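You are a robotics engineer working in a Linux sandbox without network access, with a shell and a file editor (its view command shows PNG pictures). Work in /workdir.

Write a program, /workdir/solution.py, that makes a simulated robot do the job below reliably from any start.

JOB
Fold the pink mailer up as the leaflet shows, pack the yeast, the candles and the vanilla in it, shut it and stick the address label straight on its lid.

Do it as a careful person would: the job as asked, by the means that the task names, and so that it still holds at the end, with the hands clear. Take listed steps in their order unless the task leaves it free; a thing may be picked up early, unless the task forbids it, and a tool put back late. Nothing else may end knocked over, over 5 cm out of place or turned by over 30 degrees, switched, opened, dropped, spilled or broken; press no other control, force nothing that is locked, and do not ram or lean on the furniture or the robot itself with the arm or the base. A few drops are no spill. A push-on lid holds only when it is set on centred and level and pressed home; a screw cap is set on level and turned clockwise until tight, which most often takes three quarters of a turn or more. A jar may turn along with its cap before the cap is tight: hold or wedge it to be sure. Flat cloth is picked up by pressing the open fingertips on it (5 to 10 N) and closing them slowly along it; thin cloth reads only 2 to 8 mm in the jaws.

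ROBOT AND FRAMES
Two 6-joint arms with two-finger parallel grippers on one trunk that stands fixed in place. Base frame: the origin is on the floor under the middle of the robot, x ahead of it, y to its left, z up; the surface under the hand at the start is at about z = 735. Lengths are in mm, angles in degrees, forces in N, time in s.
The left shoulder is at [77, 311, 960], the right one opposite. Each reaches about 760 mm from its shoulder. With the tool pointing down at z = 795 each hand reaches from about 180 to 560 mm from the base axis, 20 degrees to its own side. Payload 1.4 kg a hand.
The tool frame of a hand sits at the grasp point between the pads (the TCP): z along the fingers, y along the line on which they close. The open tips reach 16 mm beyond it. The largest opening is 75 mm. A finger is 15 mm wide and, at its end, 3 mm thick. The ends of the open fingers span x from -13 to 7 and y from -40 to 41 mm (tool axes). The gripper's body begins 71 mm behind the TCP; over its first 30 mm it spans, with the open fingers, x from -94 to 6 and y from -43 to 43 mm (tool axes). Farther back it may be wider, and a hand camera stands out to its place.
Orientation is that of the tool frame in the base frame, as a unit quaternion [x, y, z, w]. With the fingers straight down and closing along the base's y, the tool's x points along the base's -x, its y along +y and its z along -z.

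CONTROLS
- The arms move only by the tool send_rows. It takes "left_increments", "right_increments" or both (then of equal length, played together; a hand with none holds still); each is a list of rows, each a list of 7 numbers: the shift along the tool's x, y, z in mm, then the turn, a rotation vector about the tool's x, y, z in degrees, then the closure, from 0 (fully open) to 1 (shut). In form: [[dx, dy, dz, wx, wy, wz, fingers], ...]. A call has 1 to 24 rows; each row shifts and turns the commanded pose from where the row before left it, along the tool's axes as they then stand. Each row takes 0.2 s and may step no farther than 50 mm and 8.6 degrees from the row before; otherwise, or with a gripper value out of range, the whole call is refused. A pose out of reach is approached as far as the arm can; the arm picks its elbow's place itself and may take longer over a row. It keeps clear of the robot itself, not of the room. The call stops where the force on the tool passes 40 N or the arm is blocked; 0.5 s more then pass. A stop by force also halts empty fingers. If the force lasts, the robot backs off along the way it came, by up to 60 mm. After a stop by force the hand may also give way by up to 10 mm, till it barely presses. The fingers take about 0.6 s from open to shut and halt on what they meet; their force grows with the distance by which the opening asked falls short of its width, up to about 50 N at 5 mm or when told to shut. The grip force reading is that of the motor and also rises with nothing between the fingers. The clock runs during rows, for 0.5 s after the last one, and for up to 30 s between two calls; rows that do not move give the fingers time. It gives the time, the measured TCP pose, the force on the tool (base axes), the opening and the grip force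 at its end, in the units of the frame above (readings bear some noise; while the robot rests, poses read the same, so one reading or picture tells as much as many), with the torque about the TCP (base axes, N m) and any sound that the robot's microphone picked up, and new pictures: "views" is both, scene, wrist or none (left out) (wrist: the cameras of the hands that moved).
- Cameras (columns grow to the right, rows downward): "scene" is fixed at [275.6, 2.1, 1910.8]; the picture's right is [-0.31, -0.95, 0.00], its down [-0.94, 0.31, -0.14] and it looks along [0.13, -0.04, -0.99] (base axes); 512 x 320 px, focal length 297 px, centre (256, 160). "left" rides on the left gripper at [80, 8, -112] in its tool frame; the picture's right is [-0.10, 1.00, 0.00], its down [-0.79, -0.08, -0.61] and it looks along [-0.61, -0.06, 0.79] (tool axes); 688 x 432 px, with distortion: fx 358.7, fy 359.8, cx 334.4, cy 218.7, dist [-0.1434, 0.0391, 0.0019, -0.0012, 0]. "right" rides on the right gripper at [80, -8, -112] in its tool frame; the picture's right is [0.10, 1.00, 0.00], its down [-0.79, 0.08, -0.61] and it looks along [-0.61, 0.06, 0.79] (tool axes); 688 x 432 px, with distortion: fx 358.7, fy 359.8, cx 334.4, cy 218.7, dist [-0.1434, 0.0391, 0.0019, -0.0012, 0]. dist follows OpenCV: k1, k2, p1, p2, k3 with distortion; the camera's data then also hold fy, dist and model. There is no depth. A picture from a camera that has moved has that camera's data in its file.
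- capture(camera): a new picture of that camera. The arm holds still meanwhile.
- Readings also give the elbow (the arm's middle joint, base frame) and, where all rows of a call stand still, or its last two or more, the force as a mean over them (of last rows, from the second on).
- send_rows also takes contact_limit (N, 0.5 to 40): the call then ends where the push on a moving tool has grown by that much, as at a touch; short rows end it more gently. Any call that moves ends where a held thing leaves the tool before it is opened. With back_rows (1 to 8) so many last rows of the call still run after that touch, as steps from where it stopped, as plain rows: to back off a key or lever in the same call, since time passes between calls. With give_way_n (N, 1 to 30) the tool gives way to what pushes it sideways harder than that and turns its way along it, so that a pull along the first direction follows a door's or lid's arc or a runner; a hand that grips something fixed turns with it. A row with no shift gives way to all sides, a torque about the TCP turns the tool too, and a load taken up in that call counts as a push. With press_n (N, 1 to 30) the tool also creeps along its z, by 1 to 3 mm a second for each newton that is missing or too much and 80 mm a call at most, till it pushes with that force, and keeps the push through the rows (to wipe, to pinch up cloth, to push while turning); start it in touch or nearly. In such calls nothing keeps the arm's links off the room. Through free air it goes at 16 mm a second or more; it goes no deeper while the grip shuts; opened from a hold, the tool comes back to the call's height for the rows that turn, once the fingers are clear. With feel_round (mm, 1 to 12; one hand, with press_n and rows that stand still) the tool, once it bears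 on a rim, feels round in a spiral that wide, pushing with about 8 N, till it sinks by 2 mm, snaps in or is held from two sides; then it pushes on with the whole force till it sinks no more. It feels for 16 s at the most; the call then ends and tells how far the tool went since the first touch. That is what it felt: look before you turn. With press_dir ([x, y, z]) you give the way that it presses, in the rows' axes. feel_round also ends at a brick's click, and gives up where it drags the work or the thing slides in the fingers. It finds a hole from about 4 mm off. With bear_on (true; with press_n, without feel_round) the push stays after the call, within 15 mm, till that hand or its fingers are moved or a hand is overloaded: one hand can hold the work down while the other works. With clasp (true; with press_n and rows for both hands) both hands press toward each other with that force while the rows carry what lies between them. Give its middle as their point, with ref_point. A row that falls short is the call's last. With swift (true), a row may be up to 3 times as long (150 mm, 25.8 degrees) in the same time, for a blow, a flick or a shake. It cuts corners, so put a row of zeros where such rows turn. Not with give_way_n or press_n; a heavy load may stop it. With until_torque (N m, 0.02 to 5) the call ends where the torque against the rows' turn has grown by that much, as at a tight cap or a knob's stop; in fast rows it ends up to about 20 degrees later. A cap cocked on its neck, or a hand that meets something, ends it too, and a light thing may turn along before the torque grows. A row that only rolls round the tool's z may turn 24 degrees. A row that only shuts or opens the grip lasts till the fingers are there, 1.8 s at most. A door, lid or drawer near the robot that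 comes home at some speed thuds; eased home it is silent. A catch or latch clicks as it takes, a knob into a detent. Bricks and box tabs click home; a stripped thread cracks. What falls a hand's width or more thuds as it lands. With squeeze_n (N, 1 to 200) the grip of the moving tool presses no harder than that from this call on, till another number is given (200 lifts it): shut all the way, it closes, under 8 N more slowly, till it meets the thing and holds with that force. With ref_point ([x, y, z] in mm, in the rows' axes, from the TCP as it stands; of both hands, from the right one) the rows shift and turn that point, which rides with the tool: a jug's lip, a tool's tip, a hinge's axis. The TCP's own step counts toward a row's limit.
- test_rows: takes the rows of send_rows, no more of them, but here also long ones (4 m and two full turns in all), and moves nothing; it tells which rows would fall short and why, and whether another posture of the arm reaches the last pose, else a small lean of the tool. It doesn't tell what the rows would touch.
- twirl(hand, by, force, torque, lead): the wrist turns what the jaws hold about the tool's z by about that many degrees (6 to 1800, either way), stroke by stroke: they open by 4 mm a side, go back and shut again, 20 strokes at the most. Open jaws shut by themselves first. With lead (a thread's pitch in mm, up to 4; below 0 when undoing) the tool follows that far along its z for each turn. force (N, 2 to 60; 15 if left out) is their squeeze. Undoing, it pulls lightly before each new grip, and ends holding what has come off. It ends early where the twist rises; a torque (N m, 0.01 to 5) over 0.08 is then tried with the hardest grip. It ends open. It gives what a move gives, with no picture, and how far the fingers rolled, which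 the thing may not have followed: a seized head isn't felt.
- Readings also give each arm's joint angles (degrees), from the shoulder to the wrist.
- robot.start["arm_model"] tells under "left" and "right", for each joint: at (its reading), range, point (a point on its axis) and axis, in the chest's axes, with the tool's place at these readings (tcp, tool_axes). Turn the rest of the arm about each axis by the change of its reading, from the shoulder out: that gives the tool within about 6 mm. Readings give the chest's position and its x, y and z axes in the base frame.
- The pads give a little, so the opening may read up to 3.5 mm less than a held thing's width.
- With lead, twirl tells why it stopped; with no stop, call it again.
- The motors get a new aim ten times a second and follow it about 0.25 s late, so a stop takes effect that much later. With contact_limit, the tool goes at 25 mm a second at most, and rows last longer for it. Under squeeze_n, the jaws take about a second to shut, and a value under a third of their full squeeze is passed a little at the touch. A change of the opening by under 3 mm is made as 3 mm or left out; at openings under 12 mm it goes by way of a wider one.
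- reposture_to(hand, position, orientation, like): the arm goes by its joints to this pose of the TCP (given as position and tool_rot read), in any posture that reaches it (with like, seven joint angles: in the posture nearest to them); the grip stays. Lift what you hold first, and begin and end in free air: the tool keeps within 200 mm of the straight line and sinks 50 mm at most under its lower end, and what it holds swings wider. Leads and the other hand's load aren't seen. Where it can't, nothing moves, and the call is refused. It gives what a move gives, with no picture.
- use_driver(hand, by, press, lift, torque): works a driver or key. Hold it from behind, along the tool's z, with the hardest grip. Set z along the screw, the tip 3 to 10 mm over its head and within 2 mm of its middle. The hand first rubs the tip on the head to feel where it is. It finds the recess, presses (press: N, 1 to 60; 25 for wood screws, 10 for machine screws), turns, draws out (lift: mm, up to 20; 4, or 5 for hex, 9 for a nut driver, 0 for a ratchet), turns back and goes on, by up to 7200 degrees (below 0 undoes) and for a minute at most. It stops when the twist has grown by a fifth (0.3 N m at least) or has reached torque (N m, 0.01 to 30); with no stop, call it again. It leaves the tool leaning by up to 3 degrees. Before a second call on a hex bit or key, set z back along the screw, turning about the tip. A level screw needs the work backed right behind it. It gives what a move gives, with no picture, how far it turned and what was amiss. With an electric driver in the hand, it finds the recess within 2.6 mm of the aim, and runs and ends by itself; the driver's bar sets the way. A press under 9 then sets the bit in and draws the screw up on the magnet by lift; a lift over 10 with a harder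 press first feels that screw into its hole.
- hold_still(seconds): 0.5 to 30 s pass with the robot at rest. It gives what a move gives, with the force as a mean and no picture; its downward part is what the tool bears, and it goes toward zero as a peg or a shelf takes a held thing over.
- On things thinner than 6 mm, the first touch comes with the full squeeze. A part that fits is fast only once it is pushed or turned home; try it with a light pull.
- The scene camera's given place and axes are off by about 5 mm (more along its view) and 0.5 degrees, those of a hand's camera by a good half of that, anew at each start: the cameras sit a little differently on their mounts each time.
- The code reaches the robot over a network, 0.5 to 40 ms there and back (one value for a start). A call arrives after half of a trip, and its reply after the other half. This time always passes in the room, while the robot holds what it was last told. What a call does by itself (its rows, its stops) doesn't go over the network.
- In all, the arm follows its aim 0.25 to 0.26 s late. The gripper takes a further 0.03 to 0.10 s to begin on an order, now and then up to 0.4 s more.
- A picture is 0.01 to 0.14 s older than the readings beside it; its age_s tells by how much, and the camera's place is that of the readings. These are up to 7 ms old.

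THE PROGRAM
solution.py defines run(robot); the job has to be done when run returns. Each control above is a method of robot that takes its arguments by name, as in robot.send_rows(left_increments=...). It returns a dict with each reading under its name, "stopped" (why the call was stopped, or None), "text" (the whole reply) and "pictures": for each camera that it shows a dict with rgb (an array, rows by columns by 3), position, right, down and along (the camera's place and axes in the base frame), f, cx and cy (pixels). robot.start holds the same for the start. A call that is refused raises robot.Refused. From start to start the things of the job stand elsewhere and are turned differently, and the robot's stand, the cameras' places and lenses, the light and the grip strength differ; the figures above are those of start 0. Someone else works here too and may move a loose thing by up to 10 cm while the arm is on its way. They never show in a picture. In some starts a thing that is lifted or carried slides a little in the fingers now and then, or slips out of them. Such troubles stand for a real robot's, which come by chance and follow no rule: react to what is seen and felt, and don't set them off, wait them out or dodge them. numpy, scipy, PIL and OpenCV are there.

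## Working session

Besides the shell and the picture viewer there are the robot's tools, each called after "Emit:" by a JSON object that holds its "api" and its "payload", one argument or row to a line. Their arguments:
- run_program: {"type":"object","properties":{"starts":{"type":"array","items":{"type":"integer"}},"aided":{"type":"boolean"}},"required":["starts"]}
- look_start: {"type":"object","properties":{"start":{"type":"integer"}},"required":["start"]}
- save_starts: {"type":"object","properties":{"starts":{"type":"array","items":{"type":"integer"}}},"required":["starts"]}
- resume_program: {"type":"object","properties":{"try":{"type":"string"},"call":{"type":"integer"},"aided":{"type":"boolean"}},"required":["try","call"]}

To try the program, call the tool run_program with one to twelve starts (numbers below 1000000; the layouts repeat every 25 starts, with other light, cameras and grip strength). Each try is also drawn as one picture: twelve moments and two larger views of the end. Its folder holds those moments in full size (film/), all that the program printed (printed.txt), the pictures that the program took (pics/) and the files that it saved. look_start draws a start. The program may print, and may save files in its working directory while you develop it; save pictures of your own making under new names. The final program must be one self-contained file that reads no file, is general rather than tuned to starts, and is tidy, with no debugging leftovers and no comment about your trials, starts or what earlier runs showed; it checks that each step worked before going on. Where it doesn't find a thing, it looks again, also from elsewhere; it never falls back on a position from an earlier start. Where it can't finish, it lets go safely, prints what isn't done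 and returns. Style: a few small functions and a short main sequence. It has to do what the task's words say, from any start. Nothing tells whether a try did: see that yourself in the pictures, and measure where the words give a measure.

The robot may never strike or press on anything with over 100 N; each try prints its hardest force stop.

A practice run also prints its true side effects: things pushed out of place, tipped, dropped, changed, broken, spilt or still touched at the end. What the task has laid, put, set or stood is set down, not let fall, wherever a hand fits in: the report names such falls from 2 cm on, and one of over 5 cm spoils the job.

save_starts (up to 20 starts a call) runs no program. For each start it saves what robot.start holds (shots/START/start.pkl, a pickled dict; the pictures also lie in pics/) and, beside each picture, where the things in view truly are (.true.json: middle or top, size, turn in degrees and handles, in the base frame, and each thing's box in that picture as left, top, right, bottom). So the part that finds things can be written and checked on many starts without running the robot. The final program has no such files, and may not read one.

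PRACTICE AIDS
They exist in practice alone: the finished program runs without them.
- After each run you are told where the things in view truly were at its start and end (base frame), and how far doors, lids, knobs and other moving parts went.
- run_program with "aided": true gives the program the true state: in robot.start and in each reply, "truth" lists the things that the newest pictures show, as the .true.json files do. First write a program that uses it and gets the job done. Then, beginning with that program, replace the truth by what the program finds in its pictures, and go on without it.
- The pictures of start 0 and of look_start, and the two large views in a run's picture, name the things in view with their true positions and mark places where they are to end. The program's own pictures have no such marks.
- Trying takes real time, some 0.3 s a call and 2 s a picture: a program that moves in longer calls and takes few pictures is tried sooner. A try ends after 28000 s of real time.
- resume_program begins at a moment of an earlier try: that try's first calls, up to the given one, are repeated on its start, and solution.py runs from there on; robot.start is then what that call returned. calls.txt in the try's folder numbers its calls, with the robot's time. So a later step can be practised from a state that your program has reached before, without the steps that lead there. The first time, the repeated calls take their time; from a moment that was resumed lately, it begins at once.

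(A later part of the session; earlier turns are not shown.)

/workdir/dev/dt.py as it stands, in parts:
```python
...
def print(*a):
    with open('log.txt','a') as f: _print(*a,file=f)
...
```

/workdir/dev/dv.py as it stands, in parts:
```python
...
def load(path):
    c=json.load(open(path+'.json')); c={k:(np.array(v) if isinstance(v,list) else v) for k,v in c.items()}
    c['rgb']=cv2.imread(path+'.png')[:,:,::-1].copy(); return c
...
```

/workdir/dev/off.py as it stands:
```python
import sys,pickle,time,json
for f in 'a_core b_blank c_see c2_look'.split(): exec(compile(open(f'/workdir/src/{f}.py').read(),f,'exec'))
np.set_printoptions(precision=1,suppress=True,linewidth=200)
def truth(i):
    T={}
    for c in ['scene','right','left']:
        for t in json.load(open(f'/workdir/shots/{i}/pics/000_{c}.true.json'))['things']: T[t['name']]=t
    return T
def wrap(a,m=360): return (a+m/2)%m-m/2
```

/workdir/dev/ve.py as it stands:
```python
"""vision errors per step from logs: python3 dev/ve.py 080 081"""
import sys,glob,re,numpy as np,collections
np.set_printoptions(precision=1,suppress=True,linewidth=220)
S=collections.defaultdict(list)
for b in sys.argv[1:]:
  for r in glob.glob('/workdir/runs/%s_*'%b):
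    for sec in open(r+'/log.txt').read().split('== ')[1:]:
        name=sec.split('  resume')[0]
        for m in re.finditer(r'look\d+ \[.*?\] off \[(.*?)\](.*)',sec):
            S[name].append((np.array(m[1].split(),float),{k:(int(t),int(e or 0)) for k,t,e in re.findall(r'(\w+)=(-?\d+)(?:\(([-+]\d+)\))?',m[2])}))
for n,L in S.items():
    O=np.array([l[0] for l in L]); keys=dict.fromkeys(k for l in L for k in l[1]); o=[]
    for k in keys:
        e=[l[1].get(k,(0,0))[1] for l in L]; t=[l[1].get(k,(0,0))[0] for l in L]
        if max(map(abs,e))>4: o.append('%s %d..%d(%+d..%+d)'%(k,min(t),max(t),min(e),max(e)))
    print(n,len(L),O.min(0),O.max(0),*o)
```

```bash
cd /workdir; cut -c1-150 runs/088_start0/log.txt | sed 's/Li=9. Lo=90 Lt=..//; s/eLB=90//; s/eLF=90//'; head -3 runs/086_start0/calls.txt
```

```text
resume lock the right wall 1212.1 1212.2
== lock the right wall  resume call 757  t=1212
  #762 clamped l tip -17,91,50 err -2,-4,-0 F 1,-1,18 w 9.0 M412,-39 y1 t0 B=88 F=88    eRF=89
  #766 side 27 r tip 24,237,16 err 0,4,2 F 2,2,-1 w 0.0 M412,-39 y1 t0 F=88  Ri=23  
  #767 side 40 r tip 25,225,38 err 1,1,1 F 1,3,-0 w 0.0 M412,-39 y1 t0 F=88  Ri=34 Ro=2 Rt=7  
  #768 side 53 r tip 26,206,63 err 2,-4,3 F 1,2,-2 w 0.0 M412,-39 y1 t0 F=88  Ri=42 Ro=10 Rt=11  
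  #769 side 67 r tip 27,190,83 err 3,-1,-0 F 0,1,-1 w 0.0 M412,-39 y1 t0  Ri=45 Ro=18 Rt=13  
  #770 side 80 r tip 28,166,104 err 4,-2,2 F 1,2,-2 w 0.0 M412,-39 y1 t0  Ri=45 Ro=33 Rt=12  
  #771 side 93 r tip 28,169,110 err 4,-1,1 F -1,2,-0 w 56.2 M412,-39 y1 t0  Ri=44 Ro=48 Rt=12  
  #772 side 107 r tip 28,148,115 err 4,-3,0 F -0,1,1 w 72.2 M412,-39 y1 t0  Ri=43 Ro=63 Rt=11   eRB=89
  #773 side 120 r tip 26,118,114 err 2,-5,-1 F -2,1,1 w 72.2 M412,-39 y1 t0  Ri=39 Ro=81 Rt=9   eRB=89
  #774 side 133 r tip 22,97,106 err -2,-4,-1 F 1,2,2 w 72.2 M412,-39 y1 t0  Ri=39 Ro=90 Rt=9   eRB=90
  #775 side 146 r tip 19,92,94 err -5,0,-2 F 0,1,2 w 72.2 M412,-39 y1 t0  Ri=48 Ro=90 Rt=13   eRB=90
  #776 side 160 r tip 19,84,85 err -5,2,-1 F 0,1,2 w 65.9 M412,-39 y1 t0  Ri=57 Ro=90 Rt=14   eRB=90
  #777 side 173 r tip 19,75,75 err -6,-0,1 F -1,1,2 w 60.1 M412,-39 y1 t0  Ri=70 Ro=90 Rt=14   eRB=90 eRF=90
  #778 side 186 r tip 19,74,63 err -7,-1,-2 F -0,4,2 w 57.7 M412,-39 y1 t0  Ri=89 Ro=90 Rt=13   eRB=90 eRF=90
  #779 side 200 r tip 15,75,51 err -12,-1,-4 F 1,2,2 w 53.8 M412,-39 y1 t0  Ri=105 Ro=90 Rt=12   eRB=90 eRF=90
  #780 side 213 r tip 13,77,46 err -15,-3,-2 F -0,1,3 w 49.9 M412,-39 y1 t0  Ri=115 Ro=90 Rt=11   eRB=90 eRF=90
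  #781 side 226 r tip 12,80,40 err -17,-2,0 F -0,0,1 w 44.9 M412,-39 y1 t0  Ri=126 Ro=89 Rt=9   eRB=90 eRF=90
  #782 side 240 r tip 13,83,35 err -17,-3,2 F -2,1,1 w 36.7 M412,-39 y1 t0  Ri=136 Ro=90 Rt=9   eRB=90 eRF=90
  #783 side 240 r tip 13,84,33 err -17,-3,1 F 0,2,1 w 36.3 M412,-39 y1 t0  Ri=137 Ro=90 Rt=9   eRB=90 eRF=90
  #784 side 240 r tip 13,84,33 err -17,-3,0 F -1,1,2 w 36.3 M412,-39 y1 t0  Ri=137 Ro=90 Rt=9   eRB=90 eRF=90
  #787 pinched w 9.0 F [-3.  -3.7  3.9] at [13.6 96.3 30.2] 90.4 57.4 122.1 tab 92.0 4.2 clicks 0
trouble: test
#802 look29 [414.  -40.5   1.1] off [ 1.6 -1.2  0.1] F=88 B=88   Lo=90 Lt=89 Li=90 eRF=89 eRB=89 Ro=51(-3) Rt=30(+3) Ri=78 
  #808 clamped l tip -16,93,50 err -1,-2,0 F -2,1,17 w 9.0 M412,-40 y1 t0 B=88 F=88  Rt=30  eRF=89
  #812 side 133 r tip 27,107,69 err 3,-1,3 F 0,-0,-2 w 74.9 M412,-40 y1 t0  Ri=78 Ro=51 Rt=30  eRB=89 eRF=89
  #813 side 146 r tip 27,92,74 err 3,-3,2 F -0,1,-2 w 74.9 M412,-40 y1 t0  Ri=78 Ro=67 Rt=30  eRB=89 eRF=89
  #814 side 160 r tip 27,77,76 err 3,-5,2 F 0,1,-2 w 74.9 M412,-40 y1 t0  Ri=78 Ro=83 Rt=30  eRB=89 eRF=89
  #815 side 173 r tip 27,68,73 err 3,0,-0 F -1,3,-1 w 74.9 M412,-40 y1 t0  Ri=78 Ro=90 Rt=30  eRB=90 eRF=90
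  #816 side 186 r tip 11,72,49 err -15,-3,-16 F -1,2,1 w 60.8 M412,-40 y1 t0 B=88  Ri=83 Ro=89 Rt=32  eRB=89 eRF=90
  #817 side 200 r tip 3,76,49 err -24,-1,-7 F 1,2,-1 w 52.6 M412,-40 y1 t0 F=88  Ri=90 Ro=88 Rt=33  eRB=89 eRF=90
  #818 side 213 r tip 0,78,46 err -28,-2,-2 F 1,2,1 w 48.0 M412,-40 y1 t0 F=88  Ri=95 Ro=88 Rt=35  eRB=89 eRF=90
  #819 side 226 r tip 2,82,41 err -27,0,2 F -1,1,2 w 42.1 M412,-40 y1 t0 F=88  Ri=102 Ro=86 Rt=37  eRB=89 eRF=89
  #820 side 240 r tip 7,84,38 err -23,-2,5 F -1,1,1 w 36.3 M412,-40 y1 t0 F=88  Ri=108 Ro=88 Rt=38  eRB=89 eRF=89
  #821 side 240 r tip 10,83,36 err -20,-3,3 F -1,2,0 w 36.7 M412,-40 y1 t0 B=88  Ri=109 Ro=89 Rt=38  eRB=89 eRF=89
  #822 side 240 r tip 12,84,33 err -18,-2,1 F -2,1,-0 w 36.7 M412,-40 y1 t0 B=88  Ri=109 Ro=88 Rt=39  eRB=89 eRF=90
  #823 side 240 r tip 12,84,32 err -18,-2,-0 F -1,1,1 w 36.7 M412,-39 y1 t0 B=88  Ri=110 Ro=88 Rt=39  eRB=89 eRF=89
  #826 pinched w 8.6 F [-3.2 -2.5  2.2] at [17.7 96.5 32.7] 90.4 57.5 122.0 tab 92.0 4.2 clicks 0
  #828 leant w 18.7 F [0.  2.4 0.2] at [-47.1  98.   31.8] 90.4 48.5 124.2 tab 84.5 5.6 clicks 0
  #829 TEXT stopped in row 3 (right hand): the held thing left the tool; the commanded pose is now the measured one
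  #830 TEXT stopped in row 2 (right hand): the held thing left the tool; the commanded pose is now the measured one
  #832 TEXT stopped in row 4 (right hand): the held thing left the tool; the commanded pose is now the measured one
  #833 TEXT heard: click, click
  #834 pressed w 10.1 F [-1.2  7.5 30.1] at [-45.5 100.   18.4] 89.6 90.0 90.4 tab 92.0 0.5 clicks 2
  #837 eased w 10.5 F [-2.9 -0.8 16. ] at [-43.3  97.4  20.8] 89.6 92.2 88.1 tab 91.9 0.3 clicks 2
#852 look30 [413.8 -45.6   0.9] off [ 1.3 -1.4 -0.1] F=89 B=89   Lo=90 Lt=88 Li=91 eRF=90 eRB=90 Ro=90 Rt=91 Ri=88 
== pack the cartons  resume call 853  t=1364
END t=1364 M412,-44 y1 t0
1 1.6 s send_rows
2 4.5 s send_rows
3 4.5 s capture
```

```bash
cd /workdir && for s in 2 3 10 12 14 24; do echo S$s; sed -n '/== stick/,$p' runs/086_start$s/log.txt | grep -E "label address|skew|over|laid|dabbed|stuck|TEXT|trouble|look" | sed 's/address label//; s/F \[[^]]*\]//; s/  */ /g' | cut -c1-150; done; python3 dev/ve.py 086 | cut -c1-200
```

```text
S2
 #976 label est [ 521.1 -519.2 -23.8] off [-11.6 -0.4] -0.7 z 810.0 tilt 0 w 75.1 inbox [-147.6 -473.1] -48
skew [0. 0. 0.]
 #990 over tip [ 1.9 1.4 140.8] w 0.3 [ 23.4 1.3 118. ] yaw -1.2 tilt 50 [820.0, 886.0]
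 #992 laid tip [-22.6 -0. 86.5] w 0.3 [ 9.6 -0.2 83. ] yaw -1.2 tilt 6 [806.0, 831.0]
 #1012 dabbed tip [-40.9 0.1 166.5] w 0.0 [ 4.8 -3.5 70. ] yaw -1.2 tilt 2 [803.0, 807.0]
#1015 look35 [466.4 -29.4 25.1] off [-0.1 1.3 0.2] F=89 B=91 lid=91 flap=88 eLF=90 eLB=90 wL=92 Lo=90 Lt=90 Li=90 eRF=90 eRB=90 wR=89(+3) Ro=90 Rt=91 
stuck False
 #1020 stuck est [0. 0. 0.] off [-479.8 45.6] -23.8 z 805.0 tilt 2 w 74.8 inbox [ 5.8 -19. ] -1
S3
 #1072 label est [ 462.5 -432.5 20.9] off [-2.5 1.3] 0.4 z 810.0 tilt 0 w 75.0 inbox [-153.1 -426.4] 1
skew [0. 0. 0.]
 #1086 over tip [ -2.4 -1.5 137.7] w 0.2 [ 16.9 -4.4 114. ] yaw 0.0 tilt 53 [815.0, 883.0]
 #1088 laid tip [-22.8 -0.7 86.8] w 0.2 [ 8.4 -4.5 84. ] yaw -1.0 tilt 8 [806.0, 831.0]
 #1108 dabbed tip [-43.7 0.9 161.6] w 0.0 [ 0.8 -4.9 70. ] yaw -2.0 tilt 2 [803.0, 807.0]
#1111 look41 [467.1 16.7 19.1] off [ 0.7 -1.5 0.2] F=89 B=91 lid=91 flap=88 eLF=90 eLB=90 wL=94 Lo=90 Lt=90 Li=90 eRF=90 eRB=90 wR=94 Ro=90 Rt=91 Ri=8
stuck False
 #1116 stuck est [0. 0. 0.] off [-478.2 5. ] -17.4 z 805.0 tilt 2 w 75.0 inbox [ 3.6 -25.7] -2
S10
 #1004 label est [ 406.9 -493. -27.4] off [ 2.4 -0.1] 1.0 z 810.0 tilt 0 w 75.0 inbox [-243.3 -401.6] -50
skew [-0. -0. 8.]
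 #1018 over tip [ 1.9 0.6 141.6] w 0.3 [ 22.6 -1.6 118. ] yaw 4.6 tilt 53 [818.0, 887.0]
 #1020 laid tip [-22.4 -0.5 86.5] w 0.3 [10.9 -1.1 83. ] yaw 4.6 tilt 8 [805.0, 831.0]
 #1040 dabbed tip [-39. 2.4 162.4] w 0.0 [ 4.1 -12.4 70. ] yaw 3.6 tilt 2 [803.0, 807.0]
#1043 look35 [484.9 -40.7 21.9] off [0.5 0.2 0.6] F=89 B=91 lid=91 flap=88 eLF=90 eLB=90 wL=89(+3) Lo=90 Lt=90 Li=89 eRF=90 eRB=90 wR=89(+3) Ro=90 Rt=
stuck False
 #1048 stuck est [0. 0. 0.] off [-498.8 57.5] -25.6 z 805.0 tilt 2 w 75.0 inbox [ 7.4 -20.7] 4
S12
 #996 label est [ 311.6 -476.3 -14. ] off [-3.9 0.1] 0.2 z 810.0 tilt 0 w 74.8 inbox [-273.9 -383.5] -32
skew [0. 0. 0.]
 #1010 over tip [ 0.6 0.1 140. ] w 0.4 [ 18.9 -3.3 118. ] yaw -3.5 tilt 53 [817.0, 888.0]
 #1012 laid tip [-23.2 -1.9 85.2] w 0.4 [ 7.8 -4.9 84. ] yaw -3.5 tilt 8 [805.0, 832.0]
 #1032 dabbed tip [-40.4 -0.5 166. ] w 0.0 [ 4.3 -12.1 70. ] yaw -3.5 tilt 2 [803.0, 807.0]
#1035 look38 [458.1 -32.9 18.4] off [-1. 0.4 -0.1] F=89 B=91 lid=91 flap=88 eLF=90 eLB=90 wL=89(+3) Lo=90 Lt=90 Li=89 eRF=90 eRB=90 wR=89(+3) Ro=90 Rt
stuck False
 #1040 stuck est [0. 0. 0.] off [-469.6 55.8] -14.9 z 805.0 tilt 2 w 75.0 inbox [ 2.8 -24.7] -4
S14
 #968 label est [ 400.6 -497.6 18.3] off [ 0.2 -1.9] 0.6 z 810.0 tilt 0 w 74.9 inbox [-256. -408.3] -7
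skew [0. 0. 0.]
 #982 over tip [ -0.5 1. 139.5] w 0.4 [ 18.4 6.6 117. ] yaw -0.2 tilt 52 [819.0, 886.0]
 #984 laid tip [-23.5 -0.2 86.4] w 0.4 [ 7.2 6.4 84. ] yaw -1.2 tilt 7 [806.0, 831.0]
 #1004 dabbed tip [-41.1 0.9 161.2] w 0.0 [ 1.3 -8.5 70. ] yaw -0.2 tilt 2 [803.0, 807.0]
#1007 look35 [469.7 -32.2 25.6] off [ 0.4 -0.1 0.2] F=89 B=91 lid=91 flap=88 eLF=90 eLB=90 wL=93 Lo=90 Lt=89 Li=90 eRF=90 eRB=90 wR=95(-3) Ro=90 Rt=91
stuck False
 #1012 stuck est [0. 0. 0.] off [-478.2 43.1] -24.6 z 805.0 tilt 2 w 74.9 inbox [ 3.3 -13.8] -1
S24
 #909 label est [ 475.3 -551.4 37. ] off [-2.6 -2.9] -0.2 z 810.0 tilt 0 w 74.9 inbox [-175.2 -491.2] 17
skew [0. 0. 0.]
 #923 over tip [ -1.8 2. 139. ] w 0.3 [ 20.3 2.5 115. ] yaw -0.0 tilt 51 [816.0, 883.0]
 #925 laid tip [-21.7 -1.6 85.2] w 0.3 [12.6 -1.1 82. ] yaw -1.0 tilt 1 [806.0, 828.0]
 #945 dabbed tip [-40.7 -1.7 164. ] w 0.0 [ 5.8 -5. 70. ] yaw -1.0 tilt 2 [803.0, 808.0]
#948 look33 [471. -32.2 20.3] off [ 0.1 -0.7 0.3] F=89 B=91 lid=91 flap=88 eLF=90 eLB=90 wL=93 Lo=90 Lt=89 Li=90 eRF=90 eRB=90 wR=93 Ro=90 Rt=92 Ri=88
stuck False
 #953 stuck est [0. 0. 0.] off [-485.4 49.4] -19.2 z 805.0 tilt 2 w 74.9 inbox [ 7.5 -21.8] -1
find the things 36 [-11.6  -5.4  -0.7] [24.3  7.6  0.4]
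lay the blank straight 68 [-1.4 -1.2 -0.8] [1.6 1.6 0.7]
crease the left wall 36 [-1.6 -0.6 -0.8] [0.6 1.3 0.9]
crease the right wall 25 [-1.6 -1.9 -0.7] [0.2 0.1 0.9]
lift the lid 13 [-1.  -1.4 -0.9] [0.4 0.7 0.5]
push the blank on 14 [-2.4 -1.  -0.7] [0.7 0.7 0.6]
crease the front wall 7 [-1.1 -1.4 -0.5] [1.2 0.8 0.6]
raise the front wall 7 [-0.9 -0.9 -0.6] [1.2 0.7 0.8] eRF -13..-1(-5..+0)
raise the back wall 7 [-0.7 -1.2 -0.5] [1.6 1.2 0.9]
turn in the left back ear 9 [-0.7 -1.8 -0.5] [7.9 1.4 1. ] eLB 0..92(-6..+0)
turn in the right back ear 7 [-0.6 -1.2 -0.5] [0.2 0.8 0.9] eLF -13..-1(+0..+6) eRF -13..-1(+0..+7)
turn in the left front ear 7 [-0.9 -2.1 -0.3] [0.9 0.7 0.9] eLF 89..90(-16..+0) eRF -13..-1(+0..+9)
turn in the right front ear 7 [-0.7 -1.  -0.7] [0.1 0.1 0.3]
lock the left wall 7 [-1.5 -1.7 -0.8] [1.5 0.2 0.2]
lock the right wall 10 [-1.4 -1.3 -0.7] [1.  1.4 0.7] Lt 85..91(+0..+5) eRF 65..90(+0..+24) Rt 32..92(-10..+0) Ri 73..88(+0..+11)
pack the cartons 6 [-1.1 -0.8 -0.4] [0.3 0.3 0.8]
bend the flap 6 [-0.9 -1.8 -0.2] [ 0.1 -0.4  1. ]
fold the left wing 6 [-0.6 -1.4 -0.1] [0.6 0.4 0.5] flap 65..67(-6..+0) wL 87..95(-3..+5)
fold the right wing 6 [-0.9 -1.  -0.2] [0.9 0.1 0.4] flap 65..67(-9..+0) wL 87..95(-3..+5) wR 87..95(-3..+5)
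shut the lid 10 [-1.9 -1.5 -0.8] [0.2 0.4 0.8] flap 88..97(-9..+0)
turn the box 12 [-1.5 -1.  -0.6] [0.3 1.5 0.5]
stick on the label 6 [-1.  -1.5 -0.1] [0.7 1.3 0.6]
```

```bash
cd /workdir && sed -n '/== shut/,/== turn the box/p' runs/086_start14/log.txt | cut -c1-150; sed -n '/== shut/,/== turn the box/p' runs/086_start24/log.txt | cut -c1-150 | head -24
```

```text
== shut the lid  resume call 869  t=1349
  #871 w 70 r tip 100,28,202 err -2,3,-3 F 3,0,1 w 69.8 M415,-42 y-0 t0 flap=68 lid=-14 wL=94 wR=93
  #872 w 60 r tip 65,27,195 err -2,2,0 F 5,1,1 w 61.2 M415,-42 y-0 t0 flap=81 lid=-7 wL=94 wR=93
  #873 w 53 r tip 46,27,181 err 0,2,0 F 4,0,2 w 52.6 M415,-42 y-0 t0 flap=97 lid=-4 wL=94 wR=93
  #874 w 44 r tip 38,27,174 err 4,2,4 F 2,0,1 w 45.6 M415,-42 y-0 t0 flap=105 wL=94 wR=93
  #875 w 45 r tip 3,27,156 err -5,2,3 F 2,-0,4 w 45.6 M415,-42 y-0 t0 flap=104 lid=23 wL=94 wR=93
  #876 w 45 r tip -9,27,138 err -2,2,0 F 1,-1,3 w 45.6 M415,-43 y-0 t0 flap=114 lid=33 wL=94 wR=93
  #877 w 46 r tip -16,26,123 err -1,1,2 F 0,-0,5 w 45.2 M415,-42 y-1 t0 flap=118 lid=43 wL=94 wR=93
  #878 w 46 r tip -20,25,107 err 0,-0,1 F -1,0,4 w 45.6 M420,-40 y-1 t0 flap=118 lid=56 wL=94 wR=93
  #879 w 48 r tip -24,25,91 err -1,0,-2 F -2,-0,4 w 46.4 M422,-41 y-1 t0 flap=114 lid=67 wL=94 wR=93
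  #880 w 62 r tip -33,26,88 err 8,1,-1 F -1,-0,3 w 62.8 M420,-42 y-1 t0 flap=104 lid=70 wL=94 wR=93
  #881 w 75 r tip -51,29,79 err 0,4,-2 F 0,-0,3 w 74.9 M412,-44 y-3 t0 flap=99 lid=79 wL=94 wR=93
  #882 w 75 r tip -51,29,79 err 2,4,7 F -4,4,9 w 74.5 M412,-44 y-3 t0 flap=99 lid=79 wL=94 wR=93
  #883 push 8 r tip -45,24,77 err 8,-1,13 F -6,4,20 w 74.5 M418,-40 y-3 t0 flap=98 lid=80 wL=94 wR=93
  #884 push 16 r tip -47,24,73 err 7,-1,9 F -6,2,22 w 74.5 M418,-40 y-3 t0 flap=98 lid=81 wL=94 wR=94
  #886 left r tip -52,28,168 err 1,3,-2 F 0,-0,-2 w 74.5 M418,-40 y-3 t0 flap=97 lid=81 wL=94 wR=95
#893 look29 [417.8 -41.3  -2.8] off [-0.4 -1.5  0.6] F=90 B=89 lid=81 flap=97(-9) eLF=90 eLB=90 wL=94 Lo=90 Lt=90 Li=90 eRF=90 eRB=90 wR=95(-3) Ro=90 
  #896 w 75 r tip -52,26,82 err -1,1,1 F -0,0,2 w 74.5 M418,-40 y-3 t0 flap=97 lid=81 wL=94 wR=95
  #897 w 75 r tip -52,25,80 err 0,-0,5 F -2,2,7 w 74.5 M418,-40 y-3 t0 flap=97 lid=81 wL=94 wR=95
  #898 w 75 r tip -47,21,79 err 6,-4,8 F -4,4,12 w 74.5 M423,-37 y-3 t0 flap=97 lid=81 wL=94 wR=95
  #899 push 8 r tip -40,15,77 err 13,-10,13 F -5,5,21 w 74.5 M431,-32 y-2 t0 flap=96 lid=82 wL=94 wR=96
  #900 push 16 r tip -42,17,71 err 11,-8,7 F -5,3,27 w 74.9 M431,-32 y-2 t0 flap=96 lid=82 wL=94 wR=96
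  #902 left r tip -54,26,168 err -1,1,-2 F -0,1,-1 w 74.5 M430,-33 y-2 t0 flap=96 lid=81 wL=94 wR=96
#909 look30 [430.1 -32.8  -2.1] off [-0.2  0.   0.2] F=90 B=89 lid=81 flap=96(-8) eLF=90 eLB=90 wL=94 Lo=90 Lt=90 Li=90 eRF=90 eRB=90 wR=96(-4) Ro=90 
  #912 w 75 r tip -51,27,80 err 0,2,-1 F 0,-1,0 w 74.5 M430,-33 y-2 t0 flap=96 lid=81 wL=94 wR=96
  #913 w 75 r tip -51,26,80 err 1,1,5 F -1,0,5 w 74.9 M430,-33 y-2 t0 flap=97 lid=81 wL=94 wR=96
  #914 w 75 r tip -50,25,79 err 2,-0,7 F -5,3,13 w 74.5 M431,-32 y-2 t0 flap=96 lid=82 wL=94 wR=96
  #915 push 8 r tip -42,18,76 err 11,-7,12 F -6,5,19 w 74.5 M440,-27 y-3 t0 flap=96 lid=82 wL=94 wR=96
  #916 push 16 r tip -42,19,73 err 11,-6,8 F -8,4,25 w 74.5 M440,-27 y-3 t0 flap=95 lid=83 wL=94 wR=97
  #918 left r tip -56,27,168 err -3,2,-2 F 0,0,-1 w 74.5 M440,-27 y-3 t0 flap=96 lid=82 wL=94 wR=96
#925 look31 [439.4 -27.3  -2.6] off [-0.9 -0.4  0.8] F=90 B=89 lid=82 flap=96(-8) eLF=90 eLB=90 wL=94 Lo=90 Lt=90 Li=90 eRF=90 eRB=90 wR=96(-4) Ro=90 
  #928 w 75 r tip -52,25,80 err -1,-0,-1 F 1,-0,1 w 74.5 M440,-27 y-3 t0 flap=96 lid=82 wL=94 wR=96
  #929 w 75 r tip -55,27,70 err -2,2,-5 F -1,1,1 w 74.9 M439,-28 y-3 t0 flap=91 lid=88 wL=94 wR=95
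  #930 w 75 r tip -54,27,71 err -1,2,-1 F 1,-2,0 w 74.9 M439,-28 y-3 t0 flap=91 lid=88 wL=94 wR=95
  #931 push 8 r tip -55,28,66 err -1,3,2 F -3,2,8 w 74.5 M439,-28 y-3 t0 flap=88 lid=92 wL=94 wR=95
  #932 push 16 r tip -55,28,66 err -2,3,2 F -3,-1,16 w 74.5 M439,-28 y-3 t0 flap=88 lid=92 wL=94 wR=95
  #934 left r tip -53,28,165 err -0,3,-5 F -1,-0,-1 w 74.5 M439,-28 y-3 t0 flap=88 lid=92 wL=94 wR=95
#941 look32 [438.6 -28.   -2.5] off [-0.7  0.4  0.7] F=90 B=91 lid=92 flap=88 eLF=90 eLB=90 wL=94 Lo=90 Lt=89 Li=90 eRF=90 eRB=90 wR=95(-3) Ro=90 Rt=9
== turn the box  resume call 942  t=1454
== shut the lid  resume call 841  t=1302
  #843 w 70 r tip 93,25,211 err 0,-0,5 F -0,-1,0 w 70.0 M423,-43 y-1 t0 flap=66 lid=-13 wL=93 wR=94
  #844 w 60 r tip 58,25,193 err 0,-0,1 F -1,1,0 w 61.1 M423,-43 y-1 t0 flap=80 lid=-5 wL=93 wR=94
  #845 w 53 r tip 40,25,178 err 3,0,1 F 3,0,0 w 52.1 M423,-43 y-1 t0 flap=98 wL=93 wR=94
  #846 w 44 r tip 30,26,170 err 3,1,2 F 1,0,2 w 43.6 M423,-43 y-1 t0 flap=106 lid=5 wL=93 wR=94
  #847 w 45 r tip 3,25,156 err -5,0,3 F 2,-1,4 w 43.9 M423,-43 y-1 t0 flap=106 lid=23 wL=93 wR=93
  #848 w 45 r tip -11,25,138 err -5,0,0 F 1,0,4 w 43.6 M423,-43 y-1 t0 flap=111 lid=36 wL=93 wR=93
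  #849 w 46 r tip -19,24,118 err -3,-1,-3 F 1,-0,3 w 44.6 M424,-42 y-1 t0 flap=117 lid=48 wL=93 wR=93
  #850 w 46 r tip -21,24,106 err -1,-1,0 F 0,0,3 w 45.2 M427,-42 y-1 t0 flap=118 lid=56 wL=93 wR=93
  #851 w 48 r tip -24,24,92 err 0,-1,-0 F -0,-1,2 w 46.2 M430,-42 y-1 t0 flap=116 lid=66 wL=93 wR=93
  #852 w 62 r tip -33,24,90 err 8,-1,0 F -0,1,2 w 62.4 M428,-42 y-2 t0 flap=104 lid=69 wL=93 wR=93
  #853 w 75 r tip -50,26,79 err 1,1,-2 F -1,1,4 w 74.9 M420,-44 y-4 t0 flap=99 lid=79 wL=93 wR=93
  #854 w 75 r tip -50,26,79 err 3,1,7 F -4,3,10 w 74.9 M420,-44 y-4 t0 flap=99 lid=79 wL=93 wR=93
  #855 push 8 r tip -45,22,77 err 9,-3,13 F -6,5,19 w 74.9 M420,-44 y-4 t0 flap=98 lid=80 wL=93 wR=94
  #856 push 16 r tip -45,23,73 err 8,-2,9 F -5,3,24 w 74.9 M420,-44 y-4 t0 flap=97 lid=81 wL=93 wR=94
  #858 left r tip -56,28,164 err -3,3,-6 F -1,1,-2 w 74.9 M420,-44 y-4 t0 flap=97 lid=81 wL=93 wR=94
#865 look29 [419.6 -43.8  -4. ] off [-0.8 -0.1 -0.1] F=90 B=89 lid=81 flap=97(-9) eLF=90 eLB=90 wL=93 Lo=90 Lt=89 Li=90 eRF=90 eRB=90 wR=94 Ro=90 Rt=9
  #868 w 75 r tip -52,25,81 err -1,-0,-0 F 1,0,2 w 74.9 M420,-44 y-4 t0 flap=97 lid=81 wL=93 wR=94
  #869 w 75 r tip -57,27,70 err -4,2,-4 F 2,-1,2 w 74.9 M420,-44 y-4 t0 flap=91 lid=88 wL=93 wR=93
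  #870 w 75 r tip -58,29,67 err -5,4,-5 F -2,1,2 w 74.9 M420,-44 y-4 t0 flap=88 lid=91 wL=93 wR=93
  #871 push 8 r tip -57,29,67 err -4,4,2 F -4,1,11 w 74.6 M420,-44 y-4 t0 flap=88 lid=92 wL=93 wR=93
  #872 push 16 r tip -58,29,67 err -5,3,3 F -2,-1,17 w 74.9 M420,-44 y-4 t0 flap=88 lid=92 wL=93 wR=93
  #874 left r tip -58,28,166 err -5,3,-4 F 0,0,-2 w 74.9 M420,-44 y-4 t0 flap=88 lid=92 wL=93 wR=93
#881 look30 [419.9 -43.9  -3.7] off [-0.5 -0.8  0.2] F=90 B=91 lid=92 flap=88 eLF=90 eLB=90 wL=93 Lo=90 Lt=89 Li=90 eRF=90 eRB=90 wR=93 Ro=90 Rt=92 Ri
```

```bash
cd /workdir && for s in 2 3 10 12 14 24; do echo S$s $(sed -n '/== pack/,/== bend/p' runs/086_start$s/log.txt | grep -E "put" | sed 's/.*put \([a-z]*\).*z \([0-9.]*\) tilt \([0-9]*\).*inbox/\1 z\2 t\3/; s/  */ /g') $(sed -n '/== shut/,$p' runs/086_start$s/log.txt | sed -n 2p | grep -o "wL.*") ; done; cat src/c_see.py
```

```text
S2 yeast z748.0 t0 [ 8. 49.] 1 candles z747.0 t0 [ 11. -55.] 0 vanilla z747.0 t0 [ 9. -5.] 0 wL=92 wR=88
S3 yeast z748.0 t0 [ 6.2 43.7] 0 candles z747.0 t0 [ 8.5 -51.5] 1 vanilla z756.0 t24 [ 9.5 -7.4] -1 wL=95 wR=95
S10 yeast z748.0 t0 [11.2 43.2] -1 candles z747.0 t0 [ 12. -55.8] -1 vanilla z747.0 t0 [ 8.4 -10.7] -1 wL=87 wR=87
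S12 yeast z748.0 t0 [11.5 44.4] 0 candles z747.0 t0 [ 3.8 -52.9] 1 vanilla z747.0 t0 [ 3.9 -12.8] 0 wL=87 wR=89
S14 yeast z748.0 t0 [11.2 45.2] 1 candles z747.0 t0 [ 12. -57.8] 0 vanilla z747.0 t0 [11.1 -5.8] -1 wL=94 wR=93
S24 yeast z748.0 t0 [13.2 44.2] 0 candles z747.0 t0 [ 12. -56.8] -1 vanilla z747.0 t0 [ 9.1 -6.8] 1 wL=93 wR=94


def corners(xs, ys, zs):
    return np.array([(x, y, z) for x in xs for y in ys for z in zs], float)


def hulls(arm):
    """Point clouds whose convex hulls cover an arm: its fingers, palm, camera, wrist and two long links."""
    p, R, _ = arm.pose
    gap = arm.width / 2
    hand_parts = [corners((-100, 8), (-49, 49), (-68, -100)), corners((-80, -8), (-36, 36), (-100, -260)), corners((0, 100), (-26, 26), (-112, -152))]
    for side in (1, -1):
        finger = np.vstack([corners((-11, 8), (gap - 4, gap + 7), (4,)), corners((-100, 8), (gap - 4, gap + 32), (-68,))])
        hand_parts.append(finger * vec(1, side, 1))
    joints, cube = arm.chain(arm.q + arm.cal[:6])[2] + arm.cal[6:9], corners(*[(-48, 48)] * 3)
    links = [np.vstack([a + cube, b + cube]) for a, b in zip(joints[1:5], joints[2:6])]
    return [p + (part - arm.point) @ R.T for part in hand_parts] + links


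class View:
    """An undistorted picture: how much each pixel looks like each colour, and which pixels the arms leave free."""

    def __init__(self, picture, arms, carrier=None):
        self.lens = np.array([[picture["f"], 0, picture["cx"]], [0, picture.get("fy", picture["f"]), picture["cy"]], [0, 0, 1]])
        rgb = cv2.undistort(np.asarray(picture["rgb"], np.float32), self.lens, vec(*picture.get("dist", [0] * 5)))
        r, g, b = cv2.split(cv2.GaussianBlur(rgb, (0, 0), 0.7))
        self.light = total = r + g + b + 60
        matt = np.minimum(total, 450)  # brightness beyond this is mostly glare, which has no colour
        rosy, warm, self.shade = (r + b - 2 * g) / matt, (r - b) / matt, np.log(total)
        self.tints = {
            "pink": np.minimum(rosy / 0.06 - 1, 2 - (g - b) / total / 0.03),
            "yellow": (warm - 0.165) / 0.1,
            "blue": (-0.012 - warm) / 0.05,
            "green": np.minimum(-0.085 - rosy, 0.24 - (r - b) / total) / 0.07,
            "white": (total / cv2.dilate(total, np.ones((81, 81))) - 0.66) / 0.25,
        }
        self.position, self.axes = picture["position"], np.stack([picture[k] for k in ("right", "down", "along")], 1)
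        self.carrier = carrier
        if carrier:
            self.q, self.sag = carrier.q, carrier.sag(carrier.q, carrier.push)
            self.rest = carrier.reading.p - carrier.chain(carrier.q)[0]
            self.mount(carrier.cal)
        parts = [part for arm in arms for part in hulls(arm) if ((part - self.position) @ self.axes[:, 2]).min() > 20]
        self.free = 1 - fill(total.shape, self.outlines(parts))

    def mount(self, cal):
        """Put a hand's camera where this calibration of its arm has it."""
        p, R, _ = self.carrier.true_pose(self.q, cal, self.sag)
        self.position = p + self.rest + R @ (self.carrier.mount[0] + cal[9:12])
        self.axes = R @ rot(np.radians(cal[12:15])) @ self.carrier.mount[1]

    def project(self, points):
        pixels = (points - self.position) @ self.axes
        return pixels[:, :2] / np.maximum(pixels[:, 2:], 20) * self.lens.diagonal()[:2] + self.lens[:2, 2]

    def outlines(self, faces):
        return [self.project(face) for face in faces]

    def evidence(self, colour):
        return np.clip(self.tints[colour], -1, 1) * self.free

    def from_above(self, image, corner, step, size):
        """The image laid on the level plane through corner, with x along its rows; also the map from pixels to it."""
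        H = self.lens @ self.axes.T @ np.stack([step * X, step * Y, corner - self.position], 1)
        return cv2.warpPerspective(image, H, (size, size), flags=cv2.INTER_LINEAR | cv2.WARP_INVERSE_MAP), np.linalg.inv(H)

    def edges(self, outlines, colour, reach):
        """Find the colour's edge near points of a silhouette: their weights on its corners, normals, edge pixels and count."""
        points, blends, normals, first = np.vstack(outlines), [], [], 0
        for outline in outlines:
            for i, j in zip(range(len(outline)), np.roll(range(len(outline)), -1)):
                (du, dv), length = outline[j] - outline[i], norm(outline[j] - outline[i])
                shares = np.arange(3, min(length, 2000) - 2, 3) / max(length, 1)
                blend = np.zeros((len(shares), len(points)))
                blend[:, first + i], blend[:, first + j] = 1 - shares, shares
                normal = vec(dv, -du) / max(length, 1)
                blends.append(blend)
                normals += [normal * np.sign(normal @ (outline[i] - outline.mean(0)))] * len(shares)
            first += len(outline)
        blends, normals = np.vstack(blends), np.reshape(normals, (-1, 2))

        def profile(image, offsets):
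            u, v = ((blends @ points)[:, None] + normals[:, None] * offsets[:, None]).T
            return map_coordinates(image, [v, u], order=1).T

        covered = profile(fill(self.free.shape, outlines), vec(2, 4)).max(1) > 0.1
        shown = ~covered & (profile(self.free, vec(-3, 0, 3)).min(1) > 0.9)
        blends, normals, offsets = blends[shown], normals[shown], np.arange(-reach - 3, reach + 3.1)
        tint, free = (np.lib.stride_tricks.sliding_window_view(profile(m, offsets), 7, 1) for m in (self.tints[colour], self.free))
        inner, outer = tint[..., :2].mean(2), tint[..., 5:].mean(2)
        drop = (tint[..., 2] - tint[..., 4]) * (inner > 0) * (outer < 0) * (free.min(2) > 0.9)
        best = np.arange(len(drop)), (drop * np.exp(-(offsets[3:-3] / reach) ** 2)).argmax(1)
        seen = drop[best] > 0.25
        filled = np.clip((tint[best] - outer[best][:, None]) / np.maximum(inner - outer, 0.1)[best][:, None], 0, 1)
        offset = offsets[best[1]] + filled.sum(1) - 0.5
        return blends[seen], normals[seen], (blends @ points + normals * offset[:, None])[seen], len(seen)


def paint(image, outline, value):
    cv2.fillConvexPoly(image, cv2.convexHull(np.int32(np.clip(outline, -5e3, 5e3) * 16)), value, shift=4)


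def fill(shape, outlines):
    mask = np.zeros(shape, np.float32)
    for outline in outlines:
        paint(mask, outline, 1)
    return mask


class Block:
    """A cuboid of one colour. Its state is x, y and the heading of its length."""

    def __init__(self, colour, length, width, bottom, top):
        self.colour, self.length, self.width, self.top, self.state = colour, length, width, top, np.zeros(3)
        points = corners((-length / 2, length / 2), (-width / 2, width / 2), (bottom, top))
        self.faces = points[np.array([(1, 3, 7, 5), (0, 1, 3, 2), (4, 5, 7, 6), (0, 1, 5, 4), (2, 3, 7, 6)])]

    @property
    def place(self):
        return Place(*self.state[:3])

    def outlines(self, view, state):
        return view.outlines(Place(*state).world(self.faces))

    def footprint(self, state):
        shares = np.linspace(-0.5, 0.5, 7)
        return Place(*state).world(corners(shares * self.length, shares * self.width, (0,)))


class Mailer(Block):
    """The mailer. Its state goes on with the angle of each fold."""

    def __init__(self):
        self.colour, self.top, self.state = "pink", CARD, np.zeros(3 + len(FOLDS))

    def __getitem__(self, name):
        return self.state[3 + FOLDS.index(name)]

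    def __setitem__(self, name, angle):
        self.state[3 + FOLDS.index(name)] = angle

    def footprint(self, state):
        return Place(*state[:3]).world(shadow(tuple(self.state[3:])))

    def shown_faces(self, view, state):
        """The side of each panel that faces a camera."""
        place, folds, faces = Place(*state[:3]), dict(zip(FOLDS, state[3:])), []
        for name, panel in PANELS.items():
            R, t = lift(folds, name)
            shown = CARD * ((place.local(view.position) - t) @ R[:, 2] > 0)
            faces.append(place.world(np.array(panel[3]) @ R.T[:2] + shown * R[:, 2] + t))
        return faces

    def outlines(self, view, state):
        return view.outlines(self.shown_faces(view, state))

    def mismatch(self, view):
        """How badly the present state explains a view: each panel should be pink, and of one shade."""
        labels, evidence = np.zeros(view.free.shape, np.uint8), view.evidence("pink")
        faces = sorted(self.shown_faces(view, self.state), key=lambda face: (face[:, 2].max() > TABLE + 12, -norm(face.mean(0) - view.position)))
        for label, outline in enumerate(view.outlines(faces), 1):
            paint(labels, outline, label)
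        inside = (labels > 0) & (evidence > 0)
        means = np.bincount(labels[inside], view.shade[inside]) / np.maximum(np.bincount(labels[inside]), 1)
        return 3 * np.minimum(abs(view.shade[inside] - means[labels[inside]]), 0.5).sum() - evidence[labels > 0].sum()

    def scan(self, views, name, expected):
        """Set one fold to the angle that explains the views best: the expected one, or less."""
        angles, costs = np.arange(expected, -20 if name == "lid" else -2.5, -5), []
        for self[name] in angles:
            costs.append(sum(map(self.mismatch, views)) + 2 * abs(self[name] - expected))
        self[name] = angles[np.argmin(costs)]


def search(view, thing, near, reach, headings, step=3.0):
    """Slide a thing's silhouette over the picture and put it where it matches best; gives that match, up to 1."""
    half = round((reach + 330) / step)
    corner = vec(*near, TABLE + thing.top) - half * step * (X + Y)
    evidence, to_plane = view.from_above(view.evidence(thing.colour), corner, step, 2 * half)
    best, span = -1, round(reach / step)
    for heading in headings:
        state = np.r_[near, heading, thing.state[3:]]
        body = fill(evidence.shape, [cv2.perspectiveTransform(o[None], to_plane)[0] for o in thing.outlines(view, state)])
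        rim = cv2.dilate(body, cv2.getStructuringElement(cv2.MORPH_ELLIPSE, (9, 9))) - body
        u, v, w, h = cv2.boundingRect(np.uint8(body + rim))
        pattern = (body / body.sum() - rim / rim.sum())[v:v + h, u:u + w] / 2
        scores = cv2.matchTemplate(np.pad(evidence, span)[v:v + h + 2 * span, u:u + w + 2 * span], pattern, cv2.TM_CCORR)
        _, score, _, at = cv2.minMaxLoc(scores)
        if score > best:
            best, found = score, np.r_[near + (vec(*at) - span) * step, state[2:]]
    thing.state = found
    return best


def fit(scene, colour, start, spread, reaches, noise=1.0, extra=lambda x: []):
    """Adjust numbers, each expected within its spread, till the outlines that scene gives for them lie on the colour's edges.

    Also gives the share of those outlines that do so in the end.
    """
    x, free = start.copy(), np.nonzero(spread)[0]
    for reach in reaches:
        edges = [view.edges(outlines, colour, reach) for view, outlines in scene(x)]

        def misses(x):
            gaps = [((blends @ np.vstack(outlines) - found) * normals).sum(1) for (_, outlines), (blends, normals, found, _) in zip(scene(x), edges)]
            return np.r_[np.concatenate(gaps) / noise, extra(x), (x - start)[free] / spread[free]]

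        now, count = misses(x), sum(len(edge[0]) for edge in edges)
        J = np.stack([misses(x + 0.01 * e) - now for e in np.eye(len(x))[free]], 1) / 0.01
        step, weights = np.zeros(len(free)), np.ones(len(now))
        for _ in range(8):
            gaps = (now + J @ step)[:count] * noise
            weights[:count] = 1 / (1 + (gaps / max(0.7, reach / 5)) ** 2)
            step = -np.linalg.solve(J.T @ (J * weights[:, None]), J.T @ (now * weights))
        x[free] += step
    return x, (abs(gaps) < 2).sum() / max(30, sum(edge[3] for edge in edges))


def refine(thing, views, spread=(10, 10, 5), reaches=(10, 5, 3, 3)):
    """Fit a thing's silhouette to these views, all but the first of which may be a little askew; gives the share that agrees."""
    n, shifts = len(spread), np.zeros(2 * len(views))

    def scene(x):
        return [(view, [outline + shift for outline in thing.outlines(view, x[:n])]) for view, shift in zip(views, x[n:].reshape(-1, 2))]

    x, share = fit(scene, thing.colour, np.r_[thing.state, shifts], np.r_[spread, 0, 0, shifts[2:] + 1], reaches)
    thing.state = x[:n]
    return share
```

```bash
cd /workdir && for s in 2 3 10 12 14 24; do sed -n '/== fold the left wing/,/== shut/p' runs/086_start$s/log.txt | grep -E "pinched|wing left" | sed 's/ M[0-9].* t[0-9.]*//; s/flap=..//' | paste -sd' ' | sed 's/#[0-9]*//g; s/  */ /g; s/wing left . tip [-0-9,]* err [-0-9,]* F [-0-9,]* w [0-9.]*/->/g; s/F [-0-9,]*//g'; done; python3 -c "
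import json
for t in json.load(open('shots/3/pics/000_scene.true.json'))['things']:
    if 'inside' in t['name'] or t['name'] in('pink mailer','address label'): print(t)
"; grep "==" runs/086_start14/log.txt | tail -7; grep -n " 1[0-9]*\.[0-9] s" runs/086_start14/calls.txt | sed -n '1p'
```

```text
 pinched l tip 58,39,113 err -4,-1,-5  w 13.2 lid=-8 wL=169 -> wL=92 pinched r tip 58,41,114 err -4,1,-5  w 13.5 lid=-9 wR=168 -> wL=92 wR=88
 pinched l tip 60,42,117 err -3,2,-1  w 13.6 lid=-7 wL=168 -> wL=95 pinched r tip 59,44,116 err -3,4,-2  w 13.8 lid=-8 wR=166 -> wL=95 wR=95
 pinched l tip 59,41,113 err -4,1,-6  w 14.6 lid=-7 wL=168 -> wL=87 pinched r tip 61,41,115 err -2,1,-4  w 13.3 lid=-7 wR=168 -> wL=87 wR=87
 pinched l tip 60,40,115 err -3,-0,-3  w 13.2 lid=-7 wL=169 -> wL=87 pinched r tip 59,41,114 err -4,0,-4  w 13.2 lid=-7 wR=168 -> wL=87 wR=89
 pinched l tip 59,39,114 err -3,-1,-4  w 14.8 lid=-9 wL=168 -> wL=94 pinched r tip 59,41,114 err -4,1,-5  w 13.7 lid=-7 wR=168 -> wL=94 wR=93
 pinched l tip 59,39,114 err -3,-1,-4  w 13.5 lid=-7 wL=169 -> wL=93 pinched r tip 58,41,112 err -4,1,-6  w 13.9 lid=-6 wR=167 -> wL=93 wR=94
{'name': 'pink mailer', 'centre': [382.0, 5.0, 736.0], 'size': [196.0, 123.0, 3.0], 'yaw': -113.0, 'tilt': 0, 'foot_top_z': [735.0, 738.0], 'box': [226, 148, 293, 221]}
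{'name': 'pink mailer inside', 'top': [386.0, 4.0, 738.0], 'size': [152.0, 96.0], 'yaw': -113.0}
{'name': 'address label', 'centre': [472.0, -430.0, 810.0], 'size': [60.0, 85.0, 0.0], 'yaw': -69.0, 'tilt': 0, 'foot_top_z': [809.0, 811.0], 'box': [394, 232, 419, 270]}
== pack the cartons  resume call 709  t=1107
== bend the flap  resume call 770  t=1192
== fold the left wing  resume call 803  t=1243
== fold the right wing  resume call 836  t=1295
== shut the lid  resume call 869  t=1349
== turn the box  resume call 942  t=1454
== stick on the label  resume call 966  t=1494
7:7 13.5 s send_rows
```

```bash
cd /workdir && cat dev/lk.py; cat > tmp/h.py <<'E'
import pickle,cv2,numpy as np
rows=[]
for s in (10,12):
    for n in ('held','stuck'):
        S=pickle.load(open(f'runs/086_start{s}/{n}.pkl','rb'))[0]
        I=[cv2.imdecode(p['rgb'],1)[...,::-1] for p,_,_ in S]
        rows.append(np.hstack([cv2.resize(I[0][:300,130:560],(430,300)),cv2.resize(I[1][90:210,190:362],(430,300))]))
cv2.imwrite('tmp/a.png',np.hstack([np.vstack(rows[:2]),np.vstack(rows[2:])]))
E
python3 tmp/h.py
```

```text
exec(open('/workdir/dev/off.py').read())
ABBR=dict(zip(FOLDS,'F B lid flap eLF eLB wL Lo Lt Li eRF eRB wR Ro Rt Ri'.split()))
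def load(run,n):
    import glob
    d=glob.glob('/workdir/runs/%s'%run)[0]; st=pickle.load(open(d+'/start.pkl','rb'))
    seen,before,true,step=pickle.load(open(d+'/look%02d.pkl'%n,'rb'))[:4]; views=[]
    for p,states,name in seen:
        arms=[Arm(k,st) for k in('left','right')]
        for a,s in zip(arms,states): a.__dict__.update({k:Pose(*v) if isinstance(v,tuple) else v for k,v in s.items()})
        p=dict(p); p['rgb']=cv2.imdecode(p['rgb'],1); v=View(p,arms,dict(left=arms[0],right=arms[1]).get(name))
        v.rgb=cv2.undistort(p['rgb'],v.lens,vec(*p.get('dist',[0]*5))); v.name=name; views.append(v)
    return views,before,true,step
def draw(views,*states,name='tmp/a.png',mask=False):
    I=[]; box=Mailer()
    for v in views:
        im=v.rgb[...,::-1].copy() if not mask else cv2.cvtColor(np.uint8(v.evidence('pink')*127+128),cv2.COLOR_GRAY2BGR); k=688/im.shape[1]; im=cv2.resize(im,(688,432))
        for s,c in zip(states,[(0,200,0),(255,0,0),(0,0,255)]):
            for o in box.outlines(v,s): cv2.polylines(im,[np.int32(np.clip((o+.5)*k-.5,-3e3,3e3)*16)],True,c,1,cv2.LINE_AA,4)
        I.append(im)
    if len(I)%2: I.append(I[0]*0)
    cv2.imwrite('/workdir/'+name,np.vstack([np.hstack(I[i:i+2]) for i in range(0,len(I),2)]))
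def diff(s,true):
    d=wrap(s-true); return '%s '%d[:3]+' '.join('%s=%.0f%s'%(ABBR[n],t,'(%+.0f)'%e if abs(e)>2.5 else '') for n,t,e in zip(FOLDS,true[3:],d[3:]) if abs(e)>2.5)
```

View /workdir/tmp/a.png

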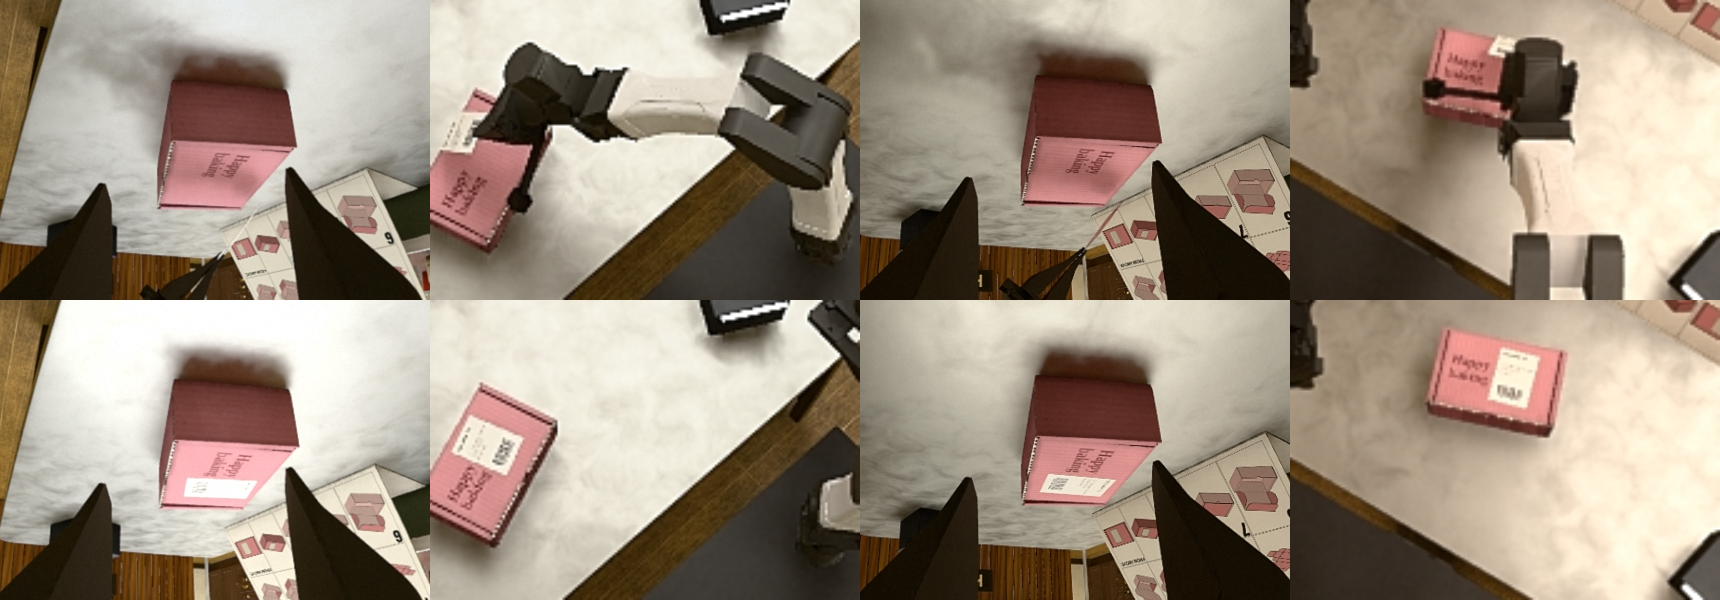

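```bash
cd /workdir && python3 - <<'E'
import cv2,numpy as np,glob
im=cv2.imread('runs/086_start24/film.png'); print(im.shape)
a=cv2.imread('runs/086_start2/pics/207_left.png')
b=cv2.resize(a[60:160,85:205],None,fx=6,fy=6,interpolation=cv2.INTER_CUBIC)
h=im.shape[0]; c=im[int(h*0.55):]; c=cv2.resize(c,(int(c.shape[1]*600/c.shape[0]),600))
cv2.imwrite('tmp/a.png',np.hstack([b,c[:,:c.shape[1]//2]]))
E
```

```text
(1000, 1280, 3)
```

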